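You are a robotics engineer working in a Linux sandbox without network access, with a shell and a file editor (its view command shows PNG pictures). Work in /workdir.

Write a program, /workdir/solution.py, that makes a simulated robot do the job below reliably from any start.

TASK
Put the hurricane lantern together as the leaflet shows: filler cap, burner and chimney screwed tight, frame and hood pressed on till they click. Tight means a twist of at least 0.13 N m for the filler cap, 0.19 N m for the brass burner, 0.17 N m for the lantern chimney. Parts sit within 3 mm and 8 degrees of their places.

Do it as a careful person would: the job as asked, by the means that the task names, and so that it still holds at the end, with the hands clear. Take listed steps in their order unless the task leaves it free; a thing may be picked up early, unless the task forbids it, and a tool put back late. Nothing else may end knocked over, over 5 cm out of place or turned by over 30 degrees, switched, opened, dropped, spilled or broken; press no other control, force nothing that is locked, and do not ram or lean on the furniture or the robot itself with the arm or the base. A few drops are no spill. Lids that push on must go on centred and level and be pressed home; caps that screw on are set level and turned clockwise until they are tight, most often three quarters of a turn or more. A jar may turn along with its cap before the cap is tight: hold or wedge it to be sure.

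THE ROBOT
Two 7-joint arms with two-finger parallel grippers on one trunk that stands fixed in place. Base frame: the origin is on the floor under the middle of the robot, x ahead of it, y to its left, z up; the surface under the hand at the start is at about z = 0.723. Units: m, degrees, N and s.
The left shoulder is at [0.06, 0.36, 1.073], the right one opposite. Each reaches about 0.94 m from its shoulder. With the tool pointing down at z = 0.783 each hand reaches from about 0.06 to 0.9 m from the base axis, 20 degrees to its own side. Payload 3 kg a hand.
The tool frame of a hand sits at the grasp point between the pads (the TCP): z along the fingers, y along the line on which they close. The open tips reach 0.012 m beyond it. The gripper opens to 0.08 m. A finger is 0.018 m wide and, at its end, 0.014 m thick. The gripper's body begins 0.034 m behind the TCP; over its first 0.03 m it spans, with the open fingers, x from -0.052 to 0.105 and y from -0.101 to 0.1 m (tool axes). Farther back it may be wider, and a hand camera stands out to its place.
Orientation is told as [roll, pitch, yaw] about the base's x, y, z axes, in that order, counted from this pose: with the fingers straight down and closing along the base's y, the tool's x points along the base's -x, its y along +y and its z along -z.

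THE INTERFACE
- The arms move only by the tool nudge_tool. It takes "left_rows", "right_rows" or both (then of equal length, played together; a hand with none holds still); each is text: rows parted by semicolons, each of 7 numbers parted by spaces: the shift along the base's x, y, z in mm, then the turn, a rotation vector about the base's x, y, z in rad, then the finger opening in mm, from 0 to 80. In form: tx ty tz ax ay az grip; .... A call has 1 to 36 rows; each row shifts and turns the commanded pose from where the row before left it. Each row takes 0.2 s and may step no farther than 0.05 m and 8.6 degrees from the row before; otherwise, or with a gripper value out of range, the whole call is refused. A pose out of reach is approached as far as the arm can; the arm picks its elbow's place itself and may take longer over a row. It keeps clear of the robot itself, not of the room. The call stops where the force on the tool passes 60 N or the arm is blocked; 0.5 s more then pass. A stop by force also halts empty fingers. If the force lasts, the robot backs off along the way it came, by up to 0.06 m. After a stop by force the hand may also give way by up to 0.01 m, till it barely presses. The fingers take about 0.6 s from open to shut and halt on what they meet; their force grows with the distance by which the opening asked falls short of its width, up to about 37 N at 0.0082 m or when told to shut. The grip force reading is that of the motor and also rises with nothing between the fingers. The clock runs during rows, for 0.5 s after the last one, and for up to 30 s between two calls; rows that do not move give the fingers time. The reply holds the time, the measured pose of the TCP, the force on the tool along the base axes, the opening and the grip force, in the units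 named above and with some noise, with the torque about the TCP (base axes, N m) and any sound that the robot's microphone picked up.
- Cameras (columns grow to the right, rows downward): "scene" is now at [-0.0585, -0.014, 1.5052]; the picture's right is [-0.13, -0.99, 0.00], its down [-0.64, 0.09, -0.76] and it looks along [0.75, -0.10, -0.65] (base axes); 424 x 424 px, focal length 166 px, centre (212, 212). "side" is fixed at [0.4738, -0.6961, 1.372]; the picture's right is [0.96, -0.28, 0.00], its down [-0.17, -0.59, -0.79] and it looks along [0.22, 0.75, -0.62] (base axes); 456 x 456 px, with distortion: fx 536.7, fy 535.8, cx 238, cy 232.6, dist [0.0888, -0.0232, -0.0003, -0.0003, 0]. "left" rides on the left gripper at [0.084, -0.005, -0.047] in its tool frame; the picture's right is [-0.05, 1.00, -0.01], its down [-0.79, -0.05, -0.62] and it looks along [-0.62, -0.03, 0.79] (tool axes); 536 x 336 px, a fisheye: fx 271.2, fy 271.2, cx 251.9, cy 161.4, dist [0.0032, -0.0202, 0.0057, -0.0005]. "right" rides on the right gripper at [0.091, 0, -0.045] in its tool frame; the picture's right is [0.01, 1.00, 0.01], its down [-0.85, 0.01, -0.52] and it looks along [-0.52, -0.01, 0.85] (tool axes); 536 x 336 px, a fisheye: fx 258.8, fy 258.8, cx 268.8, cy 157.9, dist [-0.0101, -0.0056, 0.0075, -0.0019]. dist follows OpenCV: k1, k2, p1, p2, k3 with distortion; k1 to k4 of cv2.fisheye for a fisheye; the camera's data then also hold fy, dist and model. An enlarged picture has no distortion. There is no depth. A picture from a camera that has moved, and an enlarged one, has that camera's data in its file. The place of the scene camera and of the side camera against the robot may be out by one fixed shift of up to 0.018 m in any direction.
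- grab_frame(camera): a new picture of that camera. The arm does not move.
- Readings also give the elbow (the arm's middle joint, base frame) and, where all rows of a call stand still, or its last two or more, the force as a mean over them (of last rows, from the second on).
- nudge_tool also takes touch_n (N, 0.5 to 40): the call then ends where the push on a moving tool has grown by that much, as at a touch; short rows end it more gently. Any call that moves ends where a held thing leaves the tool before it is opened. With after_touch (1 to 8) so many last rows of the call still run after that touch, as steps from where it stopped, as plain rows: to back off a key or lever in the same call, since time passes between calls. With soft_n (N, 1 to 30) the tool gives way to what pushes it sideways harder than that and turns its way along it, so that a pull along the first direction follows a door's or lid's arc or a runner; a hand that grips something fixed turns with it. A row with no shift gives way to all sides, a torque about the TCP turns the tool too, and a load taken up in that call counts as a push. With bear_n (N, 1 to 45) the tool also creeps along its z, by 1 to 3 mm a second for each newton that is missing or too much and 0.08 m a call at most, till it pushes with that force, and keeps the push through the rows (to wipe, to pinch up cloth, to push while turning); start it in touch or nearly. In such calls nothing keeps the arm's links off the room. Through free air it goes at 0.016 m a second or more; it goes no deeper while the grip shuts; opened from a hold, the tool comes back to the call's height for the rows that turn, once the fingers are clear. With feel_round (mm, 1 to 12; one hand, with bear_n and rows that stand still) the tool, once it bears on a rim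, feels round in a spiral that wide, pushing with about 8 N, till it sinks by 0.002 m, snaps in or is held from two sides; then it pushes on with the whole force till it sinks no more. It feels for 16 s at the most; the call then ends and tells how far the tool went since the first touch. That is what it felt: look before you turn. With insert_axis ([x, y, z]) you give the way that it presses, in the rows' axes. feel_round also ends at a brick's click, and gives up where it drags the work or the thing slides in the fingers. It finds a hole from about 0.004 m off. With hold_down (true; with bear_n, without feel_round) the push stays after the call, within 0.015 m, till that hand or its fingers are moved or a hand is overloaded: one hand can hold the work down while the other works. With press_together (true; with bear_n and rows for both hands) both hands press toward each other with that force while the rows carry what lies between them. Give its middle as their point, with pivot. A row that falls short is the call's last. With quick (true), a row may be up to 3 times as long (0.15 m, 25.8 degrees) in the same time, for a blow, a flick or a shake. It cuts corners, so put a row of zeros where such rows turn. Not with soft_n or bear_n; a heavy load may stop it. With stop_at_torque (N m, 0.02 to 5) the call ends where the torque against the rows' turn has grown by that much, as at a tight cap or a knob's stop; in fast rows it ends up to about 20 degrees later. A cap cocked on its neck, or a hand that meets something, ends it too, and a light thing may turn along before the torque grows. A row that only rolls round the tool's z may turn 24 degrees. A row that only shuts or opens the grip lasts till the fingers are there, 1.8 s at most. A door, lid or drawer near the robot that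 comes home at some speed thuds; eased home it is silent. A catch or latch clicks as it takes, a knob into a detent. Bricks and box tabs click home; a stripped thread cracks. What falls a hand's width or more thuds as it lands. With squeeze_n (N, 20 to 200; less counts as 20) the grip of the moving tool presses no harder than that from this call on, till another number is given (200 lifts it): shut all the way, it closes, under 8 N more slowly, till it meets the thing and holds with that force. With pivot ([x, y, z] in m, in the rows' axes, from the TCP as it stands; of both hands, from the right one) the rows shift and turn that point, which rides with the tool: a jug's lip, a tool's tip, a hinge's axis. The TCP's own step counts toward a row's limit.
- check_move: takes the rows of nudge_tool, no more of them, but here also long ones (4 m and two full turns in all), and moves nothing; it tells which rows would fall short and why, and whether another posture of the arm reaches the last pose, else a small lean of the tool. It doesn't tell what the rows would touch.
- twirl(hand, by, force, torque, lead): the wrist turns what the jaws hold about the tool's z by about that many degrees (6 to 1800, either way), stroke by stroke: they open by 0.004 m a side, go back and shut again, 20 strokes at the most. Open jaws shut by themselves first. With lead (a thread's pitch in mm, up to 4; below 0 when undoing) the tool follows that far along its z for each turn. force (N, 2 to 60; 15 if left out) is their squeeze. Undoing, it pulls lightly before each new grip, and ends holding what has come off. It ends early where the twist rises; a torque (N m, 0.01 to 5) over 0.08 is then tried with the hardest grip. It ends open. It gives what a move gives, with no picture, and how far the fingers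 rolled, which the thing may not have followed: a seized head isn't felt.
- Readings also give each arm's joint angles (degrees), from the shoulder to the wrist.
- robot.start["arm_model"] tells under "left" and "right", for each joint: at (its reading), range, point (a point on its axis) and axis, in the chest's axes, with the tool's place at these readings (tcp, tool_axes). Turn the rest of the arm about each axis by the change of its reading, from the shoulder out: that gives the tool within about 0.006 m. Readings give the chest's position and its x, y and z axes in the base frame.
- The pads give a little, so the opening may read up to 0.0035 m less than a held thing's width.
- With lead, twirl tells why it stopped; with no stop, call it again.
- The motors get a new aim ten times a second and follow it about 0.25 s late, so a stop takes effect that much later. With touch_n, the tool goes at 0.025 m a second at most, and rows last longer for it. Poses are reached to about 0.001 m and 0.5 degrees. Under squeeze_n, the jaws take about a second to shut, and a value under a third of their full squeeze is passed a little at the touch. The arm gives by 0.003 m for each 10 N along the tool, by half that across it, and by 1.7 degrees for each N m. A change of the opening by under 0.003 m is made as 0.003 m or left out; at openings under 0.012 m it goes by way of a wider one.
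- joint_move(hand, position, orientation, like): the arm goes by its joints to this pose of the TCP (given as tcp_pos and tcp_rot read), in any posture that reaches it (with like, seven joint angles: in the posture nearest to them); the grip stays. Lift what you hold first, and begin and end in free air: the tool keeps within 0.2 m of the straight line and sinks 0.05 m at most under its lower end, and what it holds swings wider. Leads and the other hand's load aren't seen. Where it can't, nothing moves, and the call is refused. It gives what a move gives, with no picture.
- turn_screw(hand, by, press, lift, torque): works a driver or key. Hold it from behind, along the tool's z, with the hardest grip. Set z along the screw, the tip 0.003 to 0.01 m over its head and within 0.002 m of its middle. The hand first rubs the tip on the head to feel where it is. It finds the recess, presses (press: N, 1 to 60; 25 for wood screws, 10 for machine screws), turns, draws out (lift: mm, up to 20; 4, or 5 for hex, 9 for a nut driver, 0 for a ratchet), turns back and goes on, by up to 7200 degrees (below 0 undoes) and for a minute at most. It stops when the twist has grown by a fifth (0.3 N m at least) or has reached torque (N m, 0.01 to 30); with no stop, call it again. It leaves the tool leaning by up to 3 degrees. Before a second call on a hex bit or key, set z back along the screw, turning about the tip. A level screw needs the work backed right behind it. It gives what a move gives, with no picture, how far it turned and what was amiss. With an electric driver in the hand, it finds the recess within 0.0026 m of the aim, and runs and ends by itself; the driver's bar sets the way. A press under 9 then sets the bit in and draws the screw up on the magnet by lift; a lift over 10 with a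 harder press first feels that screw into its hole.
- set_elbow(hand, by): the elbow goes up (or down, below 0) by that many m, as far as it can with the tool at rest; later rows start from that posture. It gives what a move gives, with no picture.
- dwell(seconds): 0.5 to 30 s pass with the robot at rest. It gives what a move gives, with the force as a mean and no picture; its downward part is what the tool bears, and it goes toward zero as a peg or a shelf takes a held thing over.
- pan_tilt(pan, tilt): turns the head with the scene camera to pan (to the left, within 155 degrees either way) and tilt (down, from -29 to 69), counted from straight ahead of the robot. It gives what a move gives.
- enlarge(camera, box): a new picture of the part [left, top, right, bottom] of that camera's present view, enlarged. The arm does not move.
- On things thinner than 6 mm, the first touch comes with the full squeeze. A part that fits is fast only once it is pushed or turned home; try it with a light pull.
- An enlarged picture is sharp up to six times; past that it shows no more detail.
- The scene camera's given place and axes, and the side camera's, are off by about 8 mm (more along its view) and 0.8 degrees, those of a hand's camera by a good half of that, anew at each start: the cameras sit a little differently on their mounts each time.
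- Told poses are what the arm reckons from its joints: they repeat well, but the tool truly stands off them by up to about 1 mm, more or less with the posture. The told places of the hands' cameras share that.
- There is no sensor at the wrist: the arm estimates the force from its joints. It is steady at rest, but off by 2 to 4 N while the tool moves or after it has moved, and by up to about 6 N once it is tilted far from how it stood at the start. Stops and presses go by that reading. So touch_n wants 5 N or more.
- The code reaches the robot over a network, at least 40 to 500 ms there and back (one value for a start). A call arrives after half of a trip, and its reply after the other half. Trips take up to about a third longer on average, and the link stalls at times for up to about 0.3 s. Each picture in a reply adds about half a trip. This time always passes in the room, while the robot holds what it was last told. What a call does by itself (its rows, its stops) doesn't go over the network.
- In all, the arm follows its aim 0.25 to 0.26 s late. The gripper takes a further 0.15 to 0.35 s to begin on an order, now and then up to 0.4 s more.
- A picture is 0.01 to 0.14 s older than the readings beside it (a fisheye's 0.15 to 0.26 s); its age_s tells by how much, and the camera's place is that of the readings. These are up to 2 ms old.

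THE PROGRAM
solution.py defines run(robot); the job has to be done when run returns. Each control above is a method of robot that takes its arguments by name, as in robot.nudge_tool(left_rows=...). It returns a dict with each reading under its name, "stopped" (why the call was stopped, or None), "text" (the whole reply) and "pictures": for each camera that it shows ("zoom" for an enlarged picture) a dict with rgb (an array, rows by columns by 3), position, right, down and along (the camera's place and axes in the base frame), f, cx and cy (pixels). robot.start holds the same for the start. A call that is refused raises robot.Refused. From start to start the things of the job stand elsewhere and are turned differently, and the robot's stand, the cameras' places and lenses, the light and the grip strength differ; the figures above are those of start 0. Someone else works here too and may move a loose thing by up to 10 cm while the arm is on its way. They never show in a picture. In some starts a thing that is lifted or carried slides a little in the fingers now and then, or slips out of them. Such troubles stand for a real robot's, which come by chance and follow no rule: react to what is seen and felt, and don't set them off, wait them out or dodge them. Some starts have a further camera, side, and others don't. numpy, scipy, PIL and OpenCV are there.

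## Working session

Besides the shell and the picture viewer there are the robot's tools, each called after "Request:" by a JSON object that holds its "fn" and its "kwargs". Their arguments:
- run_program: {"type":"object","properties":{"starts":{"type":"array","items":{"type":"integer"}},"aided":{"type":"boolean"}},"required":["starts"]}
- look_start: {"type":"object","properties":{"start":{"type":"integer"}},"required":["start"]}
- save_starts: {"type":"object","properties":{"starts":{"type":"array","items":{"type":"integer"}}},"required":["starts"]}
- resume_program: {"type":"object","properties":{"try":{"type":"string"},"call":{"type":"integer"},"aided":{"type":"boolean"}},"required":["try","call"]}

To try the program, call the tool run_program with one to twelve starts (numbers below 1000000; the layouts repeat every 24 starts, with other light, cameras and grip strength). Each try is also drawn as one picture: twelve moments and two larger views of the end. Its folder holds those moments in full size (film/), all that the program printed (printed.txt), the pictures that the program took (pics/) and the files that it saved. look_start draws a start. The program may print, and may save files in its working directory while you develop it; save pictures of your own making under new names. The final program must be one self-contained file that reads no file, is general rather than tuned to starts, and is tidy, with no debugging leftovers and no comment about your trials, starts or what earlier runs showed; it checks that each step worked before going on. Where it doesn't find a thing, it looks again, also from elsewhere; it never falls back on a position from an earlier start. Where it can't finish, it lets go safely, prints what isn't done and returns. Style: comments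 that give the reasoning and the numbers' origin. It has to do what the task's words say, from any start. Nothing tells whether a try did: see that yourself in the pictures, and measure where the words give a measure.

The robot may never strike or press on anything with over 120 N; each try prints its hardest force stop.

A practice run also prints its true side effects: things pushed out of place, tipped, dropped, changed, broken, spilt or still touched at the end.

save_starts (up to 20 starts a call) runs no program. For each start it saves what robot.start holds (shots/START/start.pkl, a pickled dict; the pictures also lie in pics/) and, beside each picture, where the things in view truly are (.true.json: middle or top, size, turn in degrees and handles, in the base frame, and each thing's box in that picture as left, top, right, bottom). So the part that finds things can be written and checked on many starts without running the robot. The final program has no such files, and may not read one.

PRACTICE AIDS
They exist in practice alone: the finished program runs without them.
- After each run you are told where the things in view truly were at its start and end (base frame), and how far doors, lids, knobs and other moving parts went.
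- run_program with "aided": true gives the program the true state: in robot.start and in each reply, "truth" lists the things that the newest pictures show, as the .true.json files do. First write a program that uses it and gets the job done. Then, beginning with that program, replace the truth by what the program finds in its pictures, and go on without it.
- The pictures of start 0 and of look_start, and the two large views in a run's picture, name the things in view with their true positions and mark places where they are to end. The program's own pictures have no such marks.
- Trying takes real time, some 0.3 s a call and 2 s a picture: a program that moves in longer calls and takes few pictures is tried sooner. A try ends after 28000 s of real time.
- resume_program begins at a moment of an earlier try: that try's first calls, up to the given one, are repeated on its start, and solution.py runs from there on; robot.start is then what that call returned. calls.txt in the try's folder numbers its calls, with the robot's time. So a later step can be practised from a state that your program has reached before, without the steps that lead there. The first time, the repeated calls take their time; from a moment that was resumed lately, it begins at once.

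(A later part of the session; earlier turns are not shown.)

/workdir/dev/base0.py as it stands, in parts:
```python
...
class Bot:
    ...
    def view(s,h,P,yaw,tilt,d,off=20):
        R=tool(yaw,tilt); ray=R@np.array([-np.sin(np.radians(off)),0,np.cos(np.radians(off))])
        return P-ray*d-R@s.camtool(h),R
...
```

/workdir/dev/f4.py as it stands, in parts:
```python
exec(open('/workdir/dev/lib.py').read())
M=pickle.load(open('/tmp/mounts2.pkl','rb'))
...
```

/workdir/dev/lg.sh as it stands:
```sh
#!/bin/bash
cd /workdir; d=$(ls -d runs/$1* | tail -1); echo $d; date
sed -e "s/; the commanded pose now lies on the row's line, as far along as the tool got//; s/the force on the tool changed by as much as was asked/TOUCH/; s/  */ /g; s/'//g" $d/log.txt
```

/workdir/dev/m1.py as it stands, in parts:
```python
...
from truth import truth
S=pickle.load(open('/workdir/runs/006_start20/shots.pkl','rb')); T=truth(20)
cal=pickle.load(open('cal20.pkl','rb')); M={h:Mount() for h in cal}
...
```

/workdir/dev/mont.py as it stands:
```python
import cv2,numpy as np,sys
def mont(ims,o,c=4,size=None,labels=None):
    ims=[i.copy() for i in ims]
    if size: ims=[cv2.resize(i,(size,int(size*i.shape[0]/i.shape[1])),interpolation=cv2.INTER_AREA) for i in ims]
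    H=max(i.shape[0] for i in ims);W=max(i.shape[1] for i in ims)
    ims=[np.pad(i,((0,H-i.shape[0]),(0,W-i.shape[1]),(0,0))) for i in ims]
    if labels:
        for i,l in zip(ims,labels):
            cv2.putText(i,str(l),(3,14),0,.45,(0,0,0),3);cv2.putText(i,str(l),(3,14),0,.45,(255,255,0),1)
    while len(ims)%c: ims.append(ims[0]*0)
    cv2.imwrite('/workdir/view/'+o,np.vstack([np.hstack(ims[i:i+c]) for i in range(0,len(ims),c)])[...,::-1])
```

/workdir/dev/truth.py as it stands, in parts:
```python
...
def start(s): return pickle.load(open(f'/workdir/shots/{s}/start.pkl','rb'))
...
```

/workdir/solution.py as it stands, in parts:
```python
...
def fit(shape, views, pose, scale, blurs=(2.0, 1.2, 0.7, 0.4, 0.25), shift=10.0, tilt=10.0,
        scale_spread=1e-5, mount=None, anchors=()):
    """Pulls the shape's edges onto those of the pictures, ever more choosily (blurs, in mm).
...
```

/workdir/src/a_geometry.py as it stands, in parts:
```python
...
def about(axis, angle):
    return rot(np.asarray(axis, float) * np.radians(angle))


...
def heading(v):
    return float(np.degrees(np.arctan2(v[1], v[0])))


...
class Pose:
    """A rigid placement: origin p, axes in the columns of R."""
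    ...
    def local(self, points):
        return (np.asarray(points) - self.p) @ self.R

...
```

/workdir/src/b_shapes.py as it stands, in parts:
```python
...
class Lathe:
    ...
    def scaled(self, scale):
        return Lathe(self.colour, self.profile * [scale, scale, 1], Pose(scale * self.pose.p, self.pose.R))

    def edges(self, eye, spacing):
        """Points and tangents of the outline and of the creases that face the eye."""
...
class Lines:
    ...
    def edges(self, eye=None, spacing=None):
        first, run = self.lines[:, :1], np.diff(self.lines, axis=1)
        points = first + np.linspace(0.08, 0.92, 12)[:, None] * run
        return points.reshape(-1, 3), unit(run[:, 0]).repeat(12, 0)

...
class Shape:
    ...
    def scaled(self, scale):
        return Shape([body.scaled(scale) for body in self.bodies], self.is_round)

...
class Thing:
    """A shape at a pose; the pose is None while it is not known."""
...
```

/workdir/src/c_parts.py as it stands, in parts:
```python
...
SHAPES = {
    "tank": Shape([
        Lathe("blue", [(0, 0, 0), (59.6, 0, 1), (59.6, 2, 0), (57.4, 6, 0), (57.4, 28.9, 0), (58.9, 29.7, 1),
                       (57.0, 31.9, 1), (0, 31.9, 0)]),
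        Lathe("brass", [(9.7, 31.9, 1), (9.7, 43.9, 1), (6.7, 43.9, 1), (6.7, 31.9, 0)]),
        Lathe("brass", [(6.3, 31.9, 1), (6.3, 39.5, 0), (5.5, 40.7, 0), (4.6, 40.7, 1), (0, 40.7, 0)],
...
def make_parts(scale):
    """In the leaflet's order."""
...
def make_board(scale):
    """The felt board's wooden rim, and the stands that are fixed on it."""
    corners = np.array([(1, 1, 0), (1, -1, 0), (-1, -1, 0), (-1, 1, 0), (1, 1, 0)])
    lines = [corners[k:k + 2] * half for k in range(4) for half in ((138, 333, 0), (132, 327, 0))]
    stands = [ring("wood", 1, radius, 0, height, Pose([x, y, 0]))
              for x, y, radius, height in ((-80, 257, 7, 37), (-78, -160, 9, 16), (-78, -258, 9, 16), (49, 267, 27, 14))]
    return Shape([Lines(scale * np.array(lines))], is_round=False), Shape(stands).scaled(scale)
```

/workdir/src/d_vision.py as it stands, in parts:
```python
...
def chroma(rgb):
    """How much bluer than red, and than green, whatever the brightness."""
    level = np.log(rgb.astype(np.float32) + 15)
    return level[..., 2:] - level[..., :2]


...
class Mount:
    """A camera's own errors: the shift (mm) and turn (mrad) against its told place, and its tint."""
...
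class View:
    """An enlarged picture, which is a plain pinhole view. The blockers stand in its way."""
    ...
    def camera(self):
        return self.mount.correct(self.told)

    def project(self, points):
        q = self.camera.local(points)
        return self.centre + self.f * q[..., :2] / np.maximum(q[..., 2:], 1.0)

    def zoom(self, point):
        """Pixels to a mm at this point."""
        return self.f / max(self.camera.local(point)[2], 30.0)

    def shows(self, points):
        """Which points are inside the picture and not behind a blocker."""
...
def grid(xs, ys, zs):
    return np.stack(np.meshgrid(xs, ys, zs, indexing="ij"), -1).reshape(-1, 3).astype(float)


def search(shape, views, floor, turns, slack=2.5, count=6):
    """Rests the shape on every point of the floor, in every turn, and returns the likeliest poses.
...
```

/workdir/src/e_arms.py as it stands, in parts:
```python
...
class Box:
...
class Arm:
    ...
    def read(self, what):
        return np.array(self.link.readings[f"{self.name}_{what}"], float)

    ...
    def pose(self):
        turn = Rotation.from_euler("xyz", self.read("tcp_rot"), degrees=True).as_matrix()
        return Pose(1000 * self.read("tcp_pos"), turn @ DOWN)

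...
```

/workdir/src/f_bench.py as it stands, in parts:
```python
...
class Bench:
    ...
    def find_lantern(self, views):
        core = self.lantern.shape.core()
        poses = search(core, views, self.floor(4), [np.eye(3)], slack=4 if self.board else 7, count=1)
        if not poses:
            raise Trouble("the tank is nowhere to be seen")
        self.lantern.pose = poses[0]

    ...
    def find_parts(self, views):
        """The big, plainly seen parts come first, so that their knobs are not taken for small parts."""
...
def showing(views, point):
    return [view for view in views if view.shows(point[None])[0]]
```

```bash
cd /workdir && for f in dev/p1.py dev/p2.py dev/p3.py dev/p4.py dev/p5.py dev/p6.py dev/p7.py; do echo "#### $f"; cat $f; done
```

```text
#### dev/p1.py
def run(robot):
    link,L,R=begin(robot)
    calibrate(R,tpose('tank')) if not park(L) else 0; park(R)
    T=calibrate(L,tpose('tank')); s=st.scale
    fetch(L,'tank',lambda T:Pose(T(s*31.9*Z)+14*Z,tool_axes(L.bearing(T.p),0)),32); g=L.aim
    L.move(g.moved(8*Z),step=4)
    d=np.array([-65,-30,0]); L.move(L.aim.moved(d),step=15); L.move(g.moved(d-3*Z),touch_n=8); L.jaws(40)
    st.T=T=locate(L,'tank',T.moved(d)); ck('tank')
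    for n,gz,op,seat,top in (('cap',13.5,36,FILLER_Y*Y,40.7),('burner',14,46,0*Y,43.9)):
        st.held=held=fetch(L,n,lambda P:Pose(P(gz*Z),tool_axes(L.bearing(P.p))),op)
        tgt=T(s*(seat+top*Z)); yaw=L.bearing(tgt)
        if n=='cap': yaw=yaw+(heading(T.R[:,1])-yaw+90)%180-90
        H=Pose(tgt+(gz+12)*Z,tool_axes(yaw)); travel(L,H,z=850,rest=2)
        P,_=see(L,n,L.pose@held,tilt=3,shift=1.5,tag='held'); st.held=held=L.pose.inverse()@P; log('held',held.p)
        see(L,'tank',T,tag='hover')
        H=Pose(tgt+(gz+1)*Z,H.R); L.move(H,step=6); settle(L,H); ck(n+'_over')
        L.move(L.aim.moved(-12*Z),step=1,touch_n=6); link.call('dwell',seconds=.5)
        P,_=see(L,n,L.pose@held,tilt=3,shift=1.5,tag='on'); log('depth',(tgt-P.p))
        for k in range(2):
            L.twirl(by=400,force=25,torque=.25,lead=2)
            see(L,n,P,tilt=3,tag='tw'); log(tstr('tank'))
        L.jaws(op); st.T=T=locate(L,'tank',tpose('tank')); log(tstr(n)); ck(n)
#### dev/p2.py
def run(robot):
    link=Link(robot); L,R=Arm(link,'left'),Arm(link,'right'); KEEP[0]=True
    park=lambda a:Pose([450,400*a.side,1000],tool_axes(0))
    R.move(park(R))
    for a in (L,R):
        c=tpose('tank')(23*Z); az=a.bearing(c); TAG[0]='tank'
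        for dy,lean,d,off in [(0,0,330,25),(0,10,150,35),(-60*a.side,0,220,25),(50*a.side,0,220,25),(-35*a.side,15,220,30),(35*a.side,15,220,30),(0,35,260,28)]:
            P=viewpose(a,c,az+dy,lean,d,off); q,sl=a.solve([P])
            if sl[0]<3: continue
            a.move(P,rest=2); log('err',a.pose.p-P.p,np.degrees(q[0]),a.read('joint angles'),sl); a.look(c,75)
        TAG[0]='finger'
        for w in (80,40,10):
            a.jaws(w); a.move(rest=2); log('err',a.pose.p-a.aim.p); a.look(a.pose(-8*Z),w/2+38)
        a.opening=80; a.move(park(a),rest=2)
        for sg in (1,-1): a.look(a.pose([0,50*sg,-8]),26)
#### dev/p3.py
def run(robot):
    link,L,R=begin(robot); T=st.T; KEEP[0]=False
    L.move(L.aim.moved(3*Z)); roll(L,180,9)
    L.move(L.aim.moved(-20*Z),step=1,touch_n=6); base=np.array([0,.5,-1.3])
    for k,f in enumerate((6,6)):
        press(L,f,base); roll(L,-280,13); peek(L,'tank','cap'); press(L,0,base,1)
        L.jaws(32); shift(L,(0 if k else 4)*Z); roll(L,280,13); L.jaws(0)
    ck('s3'); y0=tpose('tank').R[:,0]
    press(L,30,base)
    for k in range(12):
        r=roll(L,-20,4); peek(L,'tank','cap')
        if angle_between(y0,tpose('tank').R[:,0])>10: break
    link.call('dwell',seconds=1); link.call('dwell',seconds=2)
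    for b in (30,30,45,45,45): press(L,b,base); roll(L,-4,2); peek(L,'tank','cap')
    press(L,0,base); L.jaws(32); link.call('dwell',seconds=1); peek(L,'tank','cap')
#### dev/p4.py
def run(robot):
    link,L,R=begin(robot); s=st.scale
    press(L,22,BASE); roll(L,-130,12,stop_at_torque=.22); peek(L,'tank','cap'); press(L,0,BASE,2); L.jaws(36)
    st.T=T=locate(L,'tank',tpose('tank')); see(L,'cap',Pose(seat(32.4,FILLER_Y*Y)))
    st.held=fetch(L,'burner',lambda P:Pose(P(31.5*Z),tool_axes(L.bearing(P.p))),30)
    hover(L,'burner',seat(43.9),tool_axes(95)); lower(L,'burner',14); ck('b_on'); y0=T.R[:,0]
    for k in range(5):
        press(L,6,BASE)
        for j in range(4):
            roll(L,-70,4); peek(L,'tank','burner')
            if angle_between(y0,tpose('tank').R[:,0])>6: break
        press(L,0,BASE,1); L.jaws(26)
        if angle_between(y0,tpose('tank').R[:,0])>6: break
        roll(L,280,13); L.jaws(0)
    L.jaws(44); st.T=T=locate(L,'tank',tpose('tank')); B,_=see(L,'burner',tpose('burner'))
    yaw=(heading(T.R[:,1])+90+25+90)%180-90-25
    L.opening=44; g=Pose(B(18*Z),tool_axes(yaw)); travel(L,g.moved(25*Z),z=850); L.move(g,step=10); settle(L,g); L.jaws(0)
    for f in (6,12,20,30): press(L,f,BASE); roll(L,-5,3); peek(L,'tank','burner')
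    press(L,0,BASE,2); L.jaws(44); st.T=T=locate(L,'tank',tpose('tank')); B,_=see(L,'burner',tpose('burner')); ck('burner')
    st.held=fetch(L,'wick',lambda P:Pose(P(42*Z),tool_axes(L.bearing(P.p),10)),30)
    hover(L,'wick',B(30*s*Z),tool_axes(-25,10)); lower(L,'wick',42); L.jaws(30); see(L,'wick',L.pose@st.held,tilt=3,tag='free'); ck('wick')
    st.held=fetch(L,'cone',lambda P:Pose(P(22*Z),tool_axes(L.bearing(P.p))),62)
    hover(L,'cone',seat(82),tool_axes(yaw),z=900); lower(L,'cone',52); L.jaws(62); see(L,'cone',L.pose@st.held,tilt=3,tag='free')
    st.T=T=locate(L,'tank',tpose('tank')); see(L,'cone',tpose('cone')); ck('cone')
#### dev/p5.py
def run(robot):
    link,L,R=begin(robot); s=st.scale; T=st.T
    L.opening=80; P=locate(L,'plate',tpose('plate')); Rg=tool_axes(-20)
    g=Pose(P.p+Rg[:,1]*31.4*s+(12+5.5)*Z,Rg); L.opening=28; travel(L,g.moved(12*Z),z=800,rest=2); see(L,'plate',P,tag='pre')
    L.move(g.moved(-6*Z),step=1.5,touch_n=6); log('tip over plate foot',L.pose.p[2]-12-P.p[2]); see(L,'plate',P,tag='touch'); shift(L,.4*Z); L.jaws(0); st.held=L.pose.inverse()@P
    see(L,'plate',P,tilt=3,tag='shut'); shift(L,20*Z,step=5); see(L,'plate',L.pose@st.held,tilt=3,tag='up')
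    hover(L,'plate',seat(82),Rg); ck('p_over'); lower(L,'plate',30); shift(L,1*Z); L.jaws(28); L.move(rest=2); snap(link,seat(50),'plate'); shift(L,30*Z,step=10)
    locate(L,'plate',tpose('plate'),tilt=3); see(L,'cone',tpose('cone')); park(L); ck('plate')
    st.held=fetch(R,'globe',lambda P:Pose(P(77.5*Z),tool_axes(R.bearing(P.p),10)),66,squeeze_n=20)
    C=tpose('plate').p; R.move(R.aim.moved(60*Z)); 
    hover(R,'globe',C+26*Z,tool_axes(32,10),z=930); lower(R,'globe',30); R.jaws(66,squeeze_n=200); shift(R,30*Z,step=10)
    locate(R,'globe',tpose('globe'),tilt=3,z=950); see(R,'plate',tpose('plate')); snap(link,seat(70),'globe'); ck('globe')
    def gg(P):
        Rg=tool_axes(R.bearing(P.p),25); return Pose(P(47.6*s*Z)+37.8*s*Rg[:,1]-7*Rg[:,2],Rg)
    st.held=fetch(R,'guard',gg,20,z=950); see(R,'guard',R.pose@st.held,tilt=3,tag='shut')
    hover(R,'guard',C+78*Z,tool_axes(32,25),z=950); ck('g_over'); lower(R,'guard',70); snap(link,seat(70),'guard'); shift(R,1.5*Z); R.jaws(12); shift(R,30*Z,step=10)
    R.opening=80; locate(R,'guard',tpose('guard'),tilt=3,z=950); see(R,'globe',tpose('globe'),tilt=3); snap(link,seat(70),'guard'); ck('guard')
#### dev/p6.py
def run(robot):
    link,L,R=begin(robot); s=st.scale; T=st.T; sh=SHAPES['frame']
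    t=TRUTH[NAMES['frame']]; c=np.array(t['centre'])*1000; best=None
    for sg in (1,-1):
        Rf=about(Z,t['yaw'])@about(X,sg*t['tilt']); P=locate(R,'frame',Pose(c-Rf@sh.middle,Rf),tilt=5,z=950)
        if best is None or st.sup>best[0]: best=st.sup,P
        if st.sup>.5: break
    P=best[1]; phi=50
    def G(az):
        Rg=tool_axes(az,phi); return Pose((108.8*s+1+2*np.sin(np.radians(phi)))*Z-Rg@[7,0,12],Rg)
    g=min((P@G(az) for az in (90,-90)),key=lambda g:g.axis[2]); log(g.p,g.axis,R.solve([g]))
    R.opening=48; travel(R,g.moved(-25*g.axis),rest=2); see(R,'frame',P,tilt=3,tag='pre'); R.move(g,step=8); settle(R,g); R.jaws(0); st.held=R.pose.inverse()@P
    see(R,'frame',P,tilt=3,tag='shut'); shift(R,30*Z,step=8); see(R,'frame',R.pose@st.held,tilt=3,tag='up'); shift(R,110*Z,step=25)
    W=min((Pose(seat(75),about(Z,k)@T.R) for k in (0,180)),key=lambda W:-(W@st.held.inverse()).axis[0])
    H=W@st.held.inverse(); log(R.solve([H])); R.move(Pose(R.aim.p,H.R),rest=2); snap(link,R.pose.p-50*Z,'upright',130)
    P,_=see(R,'frame',R.pose@st.held,tilt=3,shift=2,tag='upright'); st.held=R.pose.inverse()@P; H=W@st.held.inverse()
    travel(R,H,z=1010,rest=2); snap(link,seat(100),'over',130); ck('f_over')
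    P,_=see(R,'frame',R.pose@st.held,tilt=3,shift=2,tag='held'); st.held=R.pose.inverse()@P; H=W.moved(-27*Z)@st.held.inverse()
    R.move(H,step=8); settle(R,H); lower(R,'frame',20); snap(link,seat(80),'on'); R.jaws(48); R.move(R.aim.moved(25*Z-25*R.aim.axis)); ck('f_on')
    R.opening=80; F=locate(R,'frame',Pose(tpose('frame').p,W.R),tilt=3,z=980)
    R.opening=20; g=Pose(F(116.3*s*Z)+16*Z,tool_axes(38,0)); travel(R,g,z=950); settle(R,g); R.move(R.aim.moved(-12*Z),step=1.5,touch_n=6)
    for f in (10,20,30,40,50): press(R,f,BASE,1); peek(R,'frame')
    press(R,0,BASE,1); shift(R,20*Z); R.opening=80; F=locate(R,'frame',Pose(tpose('frame').p,W.R),tilt=3,z=980); snap(link,seat(80),'pressed'); ck('frame')
#### dev/p7.py
def run(robot):
    link,L,R=begin(robot); s=st.scale; park(R); st.T=T=locate(L,'tank',tpose('tank'),d=330,z=1000)
    st.held=fetch(R if 0 else L,'chimney',lambda P:Pose(P(26*Z),tool_axes(40,0)),58,z=980)
    hover(L,'chimney',seat(148.3),tool_axes(95),z=940); ck('c_over'); lower(L,'chimney',14); y0=T.R[:,0]; done=False
    for k in range(5):
        press(L,6,BASE)
        for j in range(4):
            roll(L,-70,4); L.look(seat(90),120); log(tstr('tank','chimney'))
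            done=angle_between(y0,tpose('tank').R[:,0])>8
            if done: break
        if done: break
        press(L,0,BASE,1); L.jaws(58); roll(L,280,13); L.jaws(0)
    for f in (10,15,20): press(L,f,BASE); roll(L,-5,3); L.look(seat(90),120); log(tstr('tank','chimney'))
    press(L,0,BASE,2); L.jaws(58); shift(L,30*Z,step=15); st.T=T=locate(L,'tank',tpose('tank'),d=330,z=1000); locate(L,'chimney',tpose('chimney'),z=1000); ck('chimney')
    st.held=fetch(L,'hood',lambda P:Pose(P(30*Z),tool_axes(-25)),34,z=1000)
    hover(L,'hood',seat(174),tool_axes(-25),z=980); lower(L,'hood',14)
    for f in (10,20,30): press(L,f,BASE,1); peek(L,'hood')
    press(L,0,BASE,2); L.jaws(40); shift(L,30*Z,step=15); locate(L,'hood',tpose('hood'),z=1000); snap(link,seat(90),'done',120); park(L); ck('hood')
```

View /workdir/start0/pics/000_side.png

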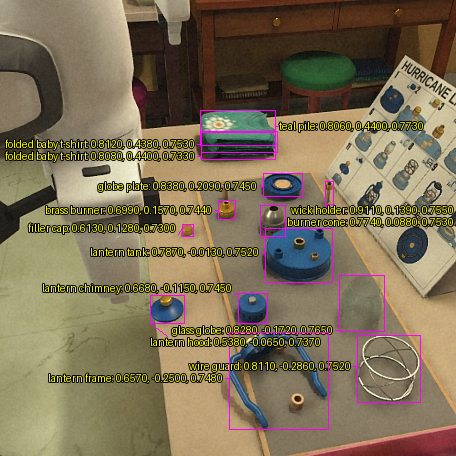

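```bash
cd /workdir && dev/lg.sh 013 | head -60 | cut -c1-220
```

```text
runs/013_start20
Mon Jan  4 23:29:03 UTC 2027
 #46 nudge t61.9 l [714.1 102.9 784.6] [ -0.1 0.1 -83. ] F[-0.9 0.8 -1. ] M[ 0.05 -0.03 0.1 ] w21.1 g62.5 
 #47 nudge t64.9 l [714.5 102.4 784.6] [-0.2 0.3 96.9] F[-0.2 -0.1 0.3] M[0. 0.11 0.09] w21.1 g62.5 
 #48 nudge t68.2 {touch_n: 6} l [714.3 102.5 775.8] [-0.1 0.2 96.9] F[-0.3 0. 0.5] M[0.03 0.09 0.11] w21.1 g62.0 ["stopped in row 13 (left hand): TOUCH"]
 #49 nudge t69.3 l [714.3 102.5 775.8] [-0.1 0.2 96.9] F[-2. 0.5 4.4] M[0.04 0.11 0.1 ] w21.1 g62.3 
 #50 nudge t73.1 l [713.6 102.6 774.5] [ 0. 0.2 176.8] F[ 0. -1.9 1.3] M[0.04 0.07 0.06] w21.1 g61.7 
tank [719, 62, 750] yaw -172.0 tilt 0 z [727, 774] | cap [713, 102, 769] yaw 54.0 tilt 0 z [761, 776]
 #52 nudge t74.4 l [714.2 102.8 774.7] [ 0. 0.1 177. ] F[-1.4 0.3 -1. ] M[0. 0.09 0.04] w21.1 g61.7 
 #53 nudge t75.4 l [714.3 102.9 774.6] [ 0. 0.1 177. ] F[-0.3 0.3 -1.3] M[0. 0.06 0.06] w32.0 g0.0 
 #54 nudge t76.5 l [714.4 102.8 778.7] [ 0. 0.1 177. ] F[-0.9 0. -1.7] M[-0.06 -0.02 0.01] w32.0 g0.1 
 #55 nudge t80.3 l [714.1 102.5 778.9] [-0.3 0.3 97.1] F[-0.8 0.7 -1.9] M[-0.07 -0.04 0.09] w32.0 g0.1 
 #56 nudge t81.3 l [714. 102.5 779. ] [-0.3 0.3 97.1] F[-1.2 0.7 -1.8] M[-0.07 -0.05 0.09] w21.5 g62.2 
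 #57 nudge t82.4 l [714. 102.5 778.9] [-0.3 0.3 97.1] F[-1.3 1.6 4.8] M[-0.06 0.02 0.08] w21.5 g62.2 
 #58 nudge t86.2 l [713.2 102.2 777.6] [ -0.3 0.1 176.8] F[0.5 0.5 5.7] M[-0.02 0.3 -0.03] w21.5 g61.8 
tank [720, 61, 750] yaw -172.0 tilt 0 z [727, 774] | cap [714, 102, 767] yaw 134.0 tilt 0 z [760, 774]
 #60 nudge t87.7 l [714.4 102.4 777.8] [ -0.4 0.1 176.9] F[ 0.5 0.9 -0.5] M[-0.02 0.23 -0.01] w21.5 g62.3 
 #61 nudge t88.9 l [714.2 102.5 779.1] [ 0.1 0.1 176.9] F[ 0.3 1. -0.9] M[-0.11 0.16 -0.03] w32.3 g0.0 
 #62 nudge t90.0 l [714.2 102.6 778.9] [ 0.1 0.1 176.9] F[ 0.3 1.1 -0.9] M[-0.11 0.15 -0.03] w32.3 g0.0 
 #63 nudge t93.8 l [714.3 102.6 779.4] [-0.2 0.3 97. ] F[ 0.4 0.9 -1.6] M[-0.14 0.11 0.05] w32.3 g0.1 
 #64 nudge t95.0 l [714.2 102.7 779.4] [-0.2 0.3 97. ] F[ 0.2 1. -1.4] M[-0.11 0.11 0.06] w21.1 g62.4 
CHECKPOINT s3 call 64
 #65 nudge t97.1 l [714.2 102.8 779.2] [-0.5 0.8 97. ] F[-1.4 1. 26.3] M[-0.12 0.44 0.06] w21.1 g62.0 
 #66 nudge t99.1 l [714.7 102.7 779.1] [-0.6 0.5 77.2] F[ 1.4 -0.1 25.8] M[-0.02 0.37 0.14] w21.1 g61.7 
tank [721, 60, 750] yaw -171.0 tilt 0 z [727, 774] | cap [714, 100, 767] yaw 115.0 tilt 0 z [760, 774]
 #68 nudge t101.2 l [715.1 102.3 779.1] [-0.8 0. 57. ] F[ 1.8 -0.7 25.4] M[0.17 0.3 0.04] w21.1 g61.9 
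tank [721, 60, 750] yaw -171.0 tilt 0 z [727, 774] | cap [714, 100, 767] yaw 94.0 tilt 0 z [760, 774]
 #70 nudge t103.2 l [715.2 102. 779. ] [-0.9 -0.6 37.2] F[ 2.7 -0.6 23.6] M[ 0.01 -0.01 0.06] w21.1 g62.1 
tank [721, 60, 750] yaw -171.0 tilt 0 z [727, 774] | cap [714, 100, 767] yaw 74.0 tilt 0 z [760, 774]
 #72 nudge t105.3 l [715.2 101.7 778.7] [-0.9 -0.7 16.9] F[ 4.2 -1.8 23.5] M[0.03 0.18 0. ] w21.1 g62.4 
tank [720, 60, 750] yaw -171.0 tilt 0 z [727, 774] | cap [714, 100, 767] yaw 54.0 tilt 0 z [759, 774]
 #74 nudge t107.4 l [715.1 101.3 778.6] [-0.7 -1. -2.9] F[ 2.2 -2.3 22.6] M[-0.12 0.09 0.06] w21.1 g62.2 
tank [720, 60, 750] yaw -171.0 tilt 0 z [727, 774] | cap [714, 101, 767] yaw 34.0 tilt 0 z [759, 774]
 #76 nudge t109.5 l [714.8 101.2 778.4] [ -0.3 -0.9 -22.7] F[ 1.7 -3.4 24.3] M[0.08 0.2 0.12] w21.1 g61.7 
tank [719, 60, 750] yaw -172.0 tilt 0 z [727, 774] | cap [714, 101, 766] yaw 14.0 tilt 0 z [759, 774]
 #78 nudge t111.6 l [714.3 103.3 778.6] [ 0. -0.8 -42.2] F[-2.5 -0.2 24.3] M[0.17 0.09 0.45] w21.1 g62.6 
tank [705, 64, 750] yaw 169.0 tilt 0 z [727, 774] | cap [713, 104, 766] yaw -5.0 tilt 0 z [759, 774]
 #80 dwell t113.3 {seconds: 1} 
 #81 dwell t115.8 {seconds: 2} 
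 #82 nudge t117.0 l [714.6 103.2 778.5] [ 0.1 -1. -42.6] F[-0.2 -0.1 28.3] M[0.17 0.13 0.24] w21.1 g62.0 
 #83 nudge t118.6 l [714.3 103. 778.5] [ 0. -0.9 -46.2] F[-0.4 -0.9 29.1] M[ 0.25 -0.01 0.41] w21.1 g62.2 
tank [703, 64, 750] yaw 165.0 tilt 0 z [727, 774] | cap [713, 103, 766] yaw -9.0 tilt 0 z [759, 774]
 #85 nudge t120.3 l [714.5 102.8 778.5] [ 0.2 -0.9 -50.2] F[ 0.9 -0.2 29.9] M[0.3 0.08 0.4 ] w21.1 g61.5 
tank [700, 65, 750] yaw 161.0 tilt 0 z [727, 774] | cap [714, 103, 766] yaw -13.0 tilt 0 z [759, 774]
 #87 nudge t121.8 l [714.7 102.9 778.4] [ 0.2 -1.1 -50.5] F[-1.8 0.3 41.9] M[0.31 0.23 0.28] w21.1 g61.8 
 #88 nudge t123.3 l [714.5 102.6 777.7] [ 0.5 -1.1 -54.2] F[ 0.6 -0.1 40.7] M[0.12 0.14 0.43] w21.1 g61.9 
tank [700, 64, 750] yaw 160.0 tilt 0 z [727, 774] | cap [714, 103, 766] yaw -13.0 tilt 0 z [759, 774]
 #90 nudge t124.6 l [714.5 102.5 777.6] [ 0.5 -1.1 -54.4] F[-0.2 0.3 43.1] M[0.16 0.18 0.31] w21.1 g62.2 
 #91 nudge t126.2 l [714.2 102.5 776.5] [ 0.8 -1.2 -58.6] F[ 1.3 -1.7 40.4] M[0.19 0.1 0.39] w21.5 g62.3 
tank [700, 64, 750] yaw 160.0 tilt 0 z [727, 774] | cap [714, 103, 766] yaw -14.0 tilt 0 z [759, 774]
 #93 nudge t127.5 l [714.3 102.5 776.5] [ 0.8 -1.2 -58.7] F[-0.6 -0.8 44.6] M[0.2 0.14 0.33] w21.5 g62.1 
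 #94 nudge t129.1 l [714.3 102.3 775.6] [ 0.8 -0.8 -62.6] F[ 0.6 0.2 42.1] M[0.1 0.09 0.31] w21.5 g61.8 
tank [700, 64, 750] yaw 160.0 tilt 0 z [727, 774] | cap [714, 103, 766] yaw -14.0 tilt 0 z [759, 774]
 #96 nudge t131.5 l [714.4 102.2 775.7] [ 0.4 0. -62.9] F[-1. 1.4 4.3] M[ 0.17 -0.21 0.11] w21.5 g61.9 
 #97 nudge t132.7 l [713.9 102.1 775.8] [ 0.3 0. -62.9] F[ 1.4 0.1 -0.4] M[ 0.18 -0.19 0.09] w21.5 g62.2 
 #98 nudge t133.9 l [713.9 102.1 775.8] [ -0.2 0.3 -62.9] F[ 0.4 0.3 -1.2] M[0.11 0.06 0.03] w32.3 g0.1 
 #99 dwell t135.4 {seconds: 1} 
tank [699, 64, 750] yaw 160.0 tilt 0 z [727, 774] | cap [713, 103, 767] yaw -14.0 tilt 0 z [759, 774]
```

```bash
cd /workdir/dev && cat > lib.py <<'EOF'
import glob,sys,pickle,time
sys.path.insert(0,'/workdir/dev')
for _f in sorted(glob.glob('/workdir/src/[a-y]_*.py')): exec(compile(open(_f).read(),_f,'exec'))
from mont import mont
np.set_printoptions(precision=2,suppress=True,linewidth=170)
def overlay(view,shape,pose,col=(255,0,0),im=None,k=1,sp=None):
    if im is None: im=cv2.resize((255*(view.rgb/255)**.75).astype('uint8'),None,fx=k,fy=k,interpolation=cv2.INTER_CUBIC)
    P,_=shape.edges(pose.local(view.camera.p),sp or max(.8,shape.extent/25)); W=pose(P); W=W[view.shows(W)]
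    for u,v in (view.project(W)+.5)*k-.5: cv2.circle(im,(int(round(u*8)),int(round(v*8))),6,col,-1,cv2.LINE_AA,3)
    return im
def load(run):
    out=[]
    with open(sorted(glob.glob(f'/workdir/runs/{run}*'))[-1]+'/shots.pkl','rb') as f:
        while True:
            try: out.append(pickle.load(f))
            except EOFError: return out
def mkview(s,mount=None):
    if mount is None: mount=Mount(); mount.error=s['mount'].copy()
    v=View(dict(s,rgb=cv2.imdecode(s['png'],1)),mount,[Box(Pose(p,R),a,b) for p,R,a,b in s['boxes']]); v.s=s; return v
EOF
cat > t1.py <<'EOF'
from lib import *
CAL=pickle.load(open('/workdir/dev/cal.pkl','rb'))
def setup(k,cal=True):
    c=CAL[k]; S=load(c['dir']); M={h:Mount() for h in('left','right')}
    V=[mkview(s,M[s['cam']]) for s in S if s['tag'][:4]=='surv']
    for h in M:
        if cal: M[h].error=c[h].copy()
        M[h].tint=np.median([chroma(v.rgb[::8,::8]) for v in V if v.mount is M[h]],(0,1,2))
    return c,S,M,V,S[-1]['truth']
class FakeRobot:
    def __init__(s,k): s.start=pickle.load(open(f'/workdir/shots/{k%24}/start.pkl','rb'))
def board(b,V,scale):
    rim, stands = make_board(scale)
    floor = b.lantern.pose.p + grid(np.arange(-130, 100, 5), np.arange(-200, 200, 5), [0])
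    poses = search(rim, V, floor, [about(Z, turn) for turn in np.arange(-15, 16, 1.5)], slack=4, count=1)
    found = fit(rim, V, poses[0], blurs=(3, 2, 1), shift=(10, 10, 0.01), tilt=0.01)
    b.board, b.stands = Thing(rim, found.pose), Thing(stands, found.pose); return found
if __name__=='__main__':
  for k in map(int,sys.argv[1:]):
    c,S,M,V,T=setup(k,False); b=Bench(FakeRobot(k)); t0=time.time(); b.find_lantern(V)
    print(k,'tank err',b.lantern.pose.p-c['T'][0],'%.1fs'%(time.time()-t0),end=' ')
    c,S,M,V,T=setup(k); b.lantern,*b.loose=make_parts(c['scale']); b.lantern.pose=Pose(*c['T']); t0=time.time()
    F=board(b,V,c['scale']); print('board',F.pose.p,'%.1f sup %.2f %.1fs'%(heading(F.pose.R[:,0]),F.support,time.time()-t0))
    bp=b.best_pose; rec={}
    def spy(part,views,guesses):
        r=bp(part,views,guesses); rec.setdefault(part.name,[]).append((r[1],time.time())); return r
    b.best_pose=spy; t0=time.time(); b.find_parts(V); o=[]
    for p in b.loose:
        e=np.linalg.norm((p.middle-np.array(T[p.name]['centre'])*1000)) if p.pose else 999
        o.append('%s%s %.0f %s'%('!!!' if e>(14 if p.name=='frame' else 4) else '',p.name,e,'/'.join('%.2f'%m for m,_ in rec[p.name])))
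    print('    ',' | '.join(o),'%.0fs'%(time.time()-t0),flush=True)
    pickle.dump(dict(scale=c['scale'],tank=c['T'],board=(F.pose.p,F.pose.R),parts={p.name:p.pose and (p.pose.p,p.pose.R) for p in b.loose}),open(f'/workdir/dev/found_{k}.pkl','wb'))
EOF
export OMP_NUM_THREADS=1; time python3 t1.py 36 37
```

```text
36 tank err [-1.1  -5.75 -0.31] 5.6s board [746.21 200.61 726.56] 6.1 sup 0.57 4.8s
     cap 1 0.71 | burner 2 0.73 | wick 3 0.84 | cone 3 0.95 | !!!plate 22 0.57/0.57/0.65 | !!!globe 6 0.99 | !!!guard 6 0.97 | frame 2 0.86 | chimney 2 0.87 | hood 2 0.87 31s
37 tank err [-1.45  2.72  0.46] 5.5s board [762.31  78.89 725.79] 6.0 sup 0.53 5.2s
     cap 2 0.72 | burner 0 0.81 | wick 3 0.37/0.60 | cone 1 0.99 | plate 1 0.63/0.66/0.67 | !!!globe 114 0.66/0.99 | guard 4 0.94 | frame 1 0.89 | chimney 1 0.82 | hood 0 0.84 66s
real	2m0.507s
user	1m59.363s
sys	0m0.453s
```

```bash
cd /workdir/dev && export OMP_NUM_THREADS=1; (python3 t1.py $(seq 24 35) > /tmp/a.txt 2>&1 &) ; timeout 560 python3 t1.py $(seq 38 47) > /tmp/b.txt 2>&1; cat /tmp/a.txt /tmp/b.txt
```

```text
24 tank err [ 4.27 -2.84 -3.  ] 7.5s board [768.31 -47.34 729.25] -4.2 sup 0.47 7.1s
     cap 0 0.84 | burner 1 0.78 | wick 1 0.80 | cone 1 0.81 | !!!plate 301 0.47/0.47/0.48 | globe 0 0.95 | guard 0 0.90 | frame 1 0.97 | chimney 1 1.03 | hood 1 1.06 40s
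25 tank err [ 5.63 -6.38 -5.96] 8.7s board [752.46  34.48 732.21] -2.6 sup 0.59 6.9s
     cap 1 0.86 | burner 1 0.86 | wick 2 0.92 | cone 1 0.76 | plate 1 0.60/0.53/0.61 | !!!globe 153 0.65/1.06 | guard 2 0.85 | frame 1 1.02 | chimney 1 0.88 | hood 2 0.96 69s
26 tank err [ 0.28  4.41 -3.95] 6.6s board [765.18  -6.27 730.2 ] -2.5 sup 0.49 5.7s
     cap 1 1.03 | burner 1 1.03 | wick 2 0.97 | cone 1 0.95 | plate 1 0.66/0.66/0.62 | !!!globe 115 0.57/0.71 | guard 1 0.88 | frame 1 0.90 | chimney 1 1.08 | hood 1 0.97 67s
27 tank err [ 5.1  -0.88 -9.04] 7.1s board [750.87 101.07 735.29] 1.5 sup 0.47 5.5s
     cap 1 0.95 | burner 1 0.91 | wick 1 0.82 | cone 0 0.97 | plate 2 0.58/0.61/0.58 | globe 1 0.75 | guard 1 0.78 | frame 1 1.03 | chimney 1 1.08 | hood 1 1.12 45s
28 tank err [-3.44 -1.3   0.36] 8.3s board [762.56  64.62 725.89] 3.5 sup 0.45 5.6s
     cap 2 0.73 | burner 2 0.73 | wick 1 1.03 | cone 3 0.77 | plate 1 0.64/0.57/0.66 | globe 3 0.81 | guard 3 0.93 | frame 1 0.88 | chimney 1 0.81 | hood 1 0.90 42s
29 tank err [ 8.56 -0.52 -6.29] 8.5s board [732.56 120.19 732.54] 2.0 sup 0.65 6.4s
     cap 2 1.06 | burner 2 0.97 | wick 2 1.02 | cone 2 0.98 | plate 3 0.64/0.64/0.75 | globe 1 0.95 | guard 1 0.84 | frame 1 0.95 | chimney 2 1.01 | hood 1 1.05 46s
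38 tank err [-2.66 -2.05  5.73] 5.5s board [758.85 108.5  720.52] -2.5 sup 0.44 5.2s
     cap 1 0.66/0.67 | burner 1 0.98 | wick 4 0.85 | cone 3 0.84 | plate 3 0.59/0.55/0.59 | globe 2 0.90 | guard 2 0.96 | frame 1 0.97 | chimney 1 0.86 | hood 1 0.77 36s
39 tank err [-5.28  2.99  6.6 ] 5.6s board [770.73 140.95 719.65] 1.2 sup 0.60 5.2s
     cap 1 0.94 | burner 1 0.92 | wick 1 0.92 | cone 2 0.90 | plate 1 0.63/0.62/0.63 | !!!globe 141 0.76 | guard 3 1.08 | frame 2 0.79 | chimney 1 1.09 | hood 1 1.13 34s
40 tank err [-3.23 -0.9   9.18] 5.9s board [742.32 116.87 717.07] 6.5 sup 0.53 4.7s
     cap 1 0.78 | burner 2 0.77 | wick 1 0.86 | cone 2 0.82 | plate 3 0.57/0.57/0.63 | globe 1 0.79 | guard 4 0.97 | frame 1 1.00 | chimney 1 0.77 | hood 2 0.78 35s
41 tank err [-2.02 -0.49  9.15] 5.9s board [767.29 192.82 717.1 ] 3.7 sup 0.65 4.9s
     cap 0 0.88 | burner 0 0.75 | wick 1 0.88 | cone 1 0.95 | plate 3 0.69/0.62/0.71 | globe 2 0.83 | guard 1 0.89 | frame 0 0.96 | chimney 1 1.01 | hood 2 1.11 33s
42 tank err [-2.13  1.41  0.11] 5.6s board [745.08  51.21 726.14] 4.7 sup 0.62 4.9s
     cap 1 0.87 | burner 1 0.90 | wick 2 0.91 | cone 1 0.82 | plate 1 0.60/0.57/0.60 | globe 2 0.92 | guard 1 1.11 | frame 1 0.97 | chimney 1 1.02 | hood 0 0.92 32s
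43 tank err [ 5.91 -1.43 -5.71] 5.0s board [768.77 206.41 731.96] 5.8 sup 0.53 4.7s
     cap 2 0.85 | burner 1 0.78 | !!!wick 4 0.83 | cone 1 0.68/0.67 | plate 2 0.76 | !!!globe 434 0.75 | guard 3 0.84 | frame 2 0.71 | chimney 1 1.10 | hood 2 0.81 47s
44 tank err [-0.82 -3.34 -0.47] 6.3s board [744.87  61.28 726.72] 5.7 sup 0.60 5.1s
     cap 2 0.95 | burner 1 0.85 | wick 2 0.96 | cone 2 0.99 | plate 1 0.62/0.62/0.62 | globe 2 1.00 | guard 2 0.96 | frame 2 1.02 | chimney 1 0.93 | hood 2 1.02 36s
45 tank err [-5.12  3.97  1.62] 5.7s board [759.12  30.18 724.63] 1.7 sup 0.48 5.1s
     cap 2 0.78 | !!!burner 9 0.61/0.66 | wick 2 0.58/0.31 | cone 1 0.85 | plate 1 0.69/0.66/0.71 | !!!globe 396 0.85 | guard 4 1.05 | frame 1 0.81 | chimney 2 0.76 | hood 2 0.87 44s
46 tank err [ -1.28   0.18 -11.22] 5.4s board [746.61 150.31 737.46] 1.9 sup 0.42 5.3s
     cap 2 0.72 | burner 0 0.99 | wick 1 0.75 | cone 1 0.89 | plate 1 0.69/0.71 | !!!globe 404 0.79 | guard 3 1.09 | frame 2 0.84 | chimney 3 0.81 | hood 1 0.86 22s
47 tank err [ 3.89 -0.41  8.52] 6.1s board [725.31 184.34 717.72] 5.8 sup 0.59 5.7s
     cap 1 0.90 | burner 0 0.86 | wick 2 0.87 | cone 1 0.87 | plate 2 0.71 | globe 3 0.98 | guard 2 0.90 | frame 1 0.94 | chimney 0 0.97 | hood 1 1.08 26s
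```

```bash
cd /workdir/dev && sleep 200; tail -12 /tmp/a.txt; cat > t2.py <<'EOF'
from t1 import *
ims=[];lab=[]
for a in sys.argv[1:]:
    k,n=a.split(':'); k=int(k); c,S,M,V,T=setup(k); f=pickle.load(open(f'found_{k}.pkl','rb')); sh=SHAPES[n].scaled(c['scale'])
    t=T[n]; TP=Pose(np.r_[t['centre'][:2],t['foot_top_z'][0]]*1000)
    for nm,P in (('true',TP),('found',Pose(*f['parts'][n]))):
        vs=showing(V,P(sh.middle)); F=fit(sh,vs,P,blurs=(3,2,1.2,.7,.5),shift=(10,10,2))
        for v in vs[:2]:
            u=v.project(F.pose(sh.middle)); h=int(v.zoom(F.pose.p)*(sh.extent+15))
            im=overlay(v,sh,F.pose,k=2,sp=5); im=cv2.getRectSubPix(im,(4*h,4*h),tuple(2*u)); ims.append(im[::-1,::-1]); lab.append(f'{a} {nm} {F.support:.2f} t{F.pose.tilt:.0f} n{len(vs)}')
mont(ims,'a.png',6,size=290,labels=lab)
EOF
python3 t2.py 24:plate 36:plate 25:globe 39:globe 45:globe 46:globe
```

```text
27 tank err [ 5.1  -0.88 -9.04] 7.1s board [750.87 101.07 735.29] 1.5 sup 0.47 5.5s
     cap 1 0.95 | burner 1 0.91 | wick 1 0.82 | cone 0 0.97 | plate 2 0.58/0.61/0.58 | globe 1 0.75 | guard 1 0.78 | frame 1 1.03 | chimney 1 1.08 | hood 1 1.12 45s
28 tank err [-3.44 -1.3   0.36] 8.3s board [762.56  64.62 725.89] 3.5 sup 0.45 5.6s
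     cap 2 0.73 | burner 2 0.73 | wick 1 1.03 | cone 3 0.77 | plate 1 0.64/0.57/0.66 | globe 3 0.81 | guard 3 0.93 | frame 1 0.88 | chimney 1 0.81 | hood 1 0.90 42s
29 tank err [ 8.56 -0.52 -6.29] 8.5s board [732.56 120.19 732.54] 2.0 sup 0.65 6.4s
     cap 2 1.06 | burner 2 0.97 | wick 2 1.02 | cone 2 0.98 | plate 3 0.64/0.64/0.75 | globe 1 0.95 | guard 1 0.84 | frame 1 0.95 | chimney 2 1.01 | hood 1 1.05 46s
30 tank err [-0.42 -1.32  0.3 ] 7.2s board [778.62  55.39 725.95] 0.3 sup 0.48 5.6s
     cap 1 0.82 | burner 0 0.80 | wick 1 0.79 | cone 1 0.81 | plate 2 0.54/0.52/0.65 | !!!globe 181 0.63/0.87 | guard 2 0.79 | frame 1 0.26/0.92 | chimney 1 0.93 | hood 1 0.94 79s
31 tank err [ 6.92 -1.99 -6.57] 7.8s board [795.81  82.16 732.82] 0.7 sup 0.58 7.5s
     cap 1 1.02 | burner 1 0.90 | wick 1 0.91 | cone 2 0.91 | plate 1 0.73 | globe 1 0.67/0.66 | guard 1 0.87 | frame 2 0.93 | chimney 0 1.03 | hood 2 0.98 60s
32 tank err [-2.04 -1.64  4.88] 7.4s board [752.59  87.05 721.37] -5.6 sup 0.66 5.7s
     cap 1 1.05 | burner 1 0.90 | wick 1 1.13 | cone 1 1.01 | plate 0 0.78 | globe 1 0.78 | guard 2 0.90 | frame 2 0.99 | chimney 2 1.10 | hood 0 1.13 29s
```

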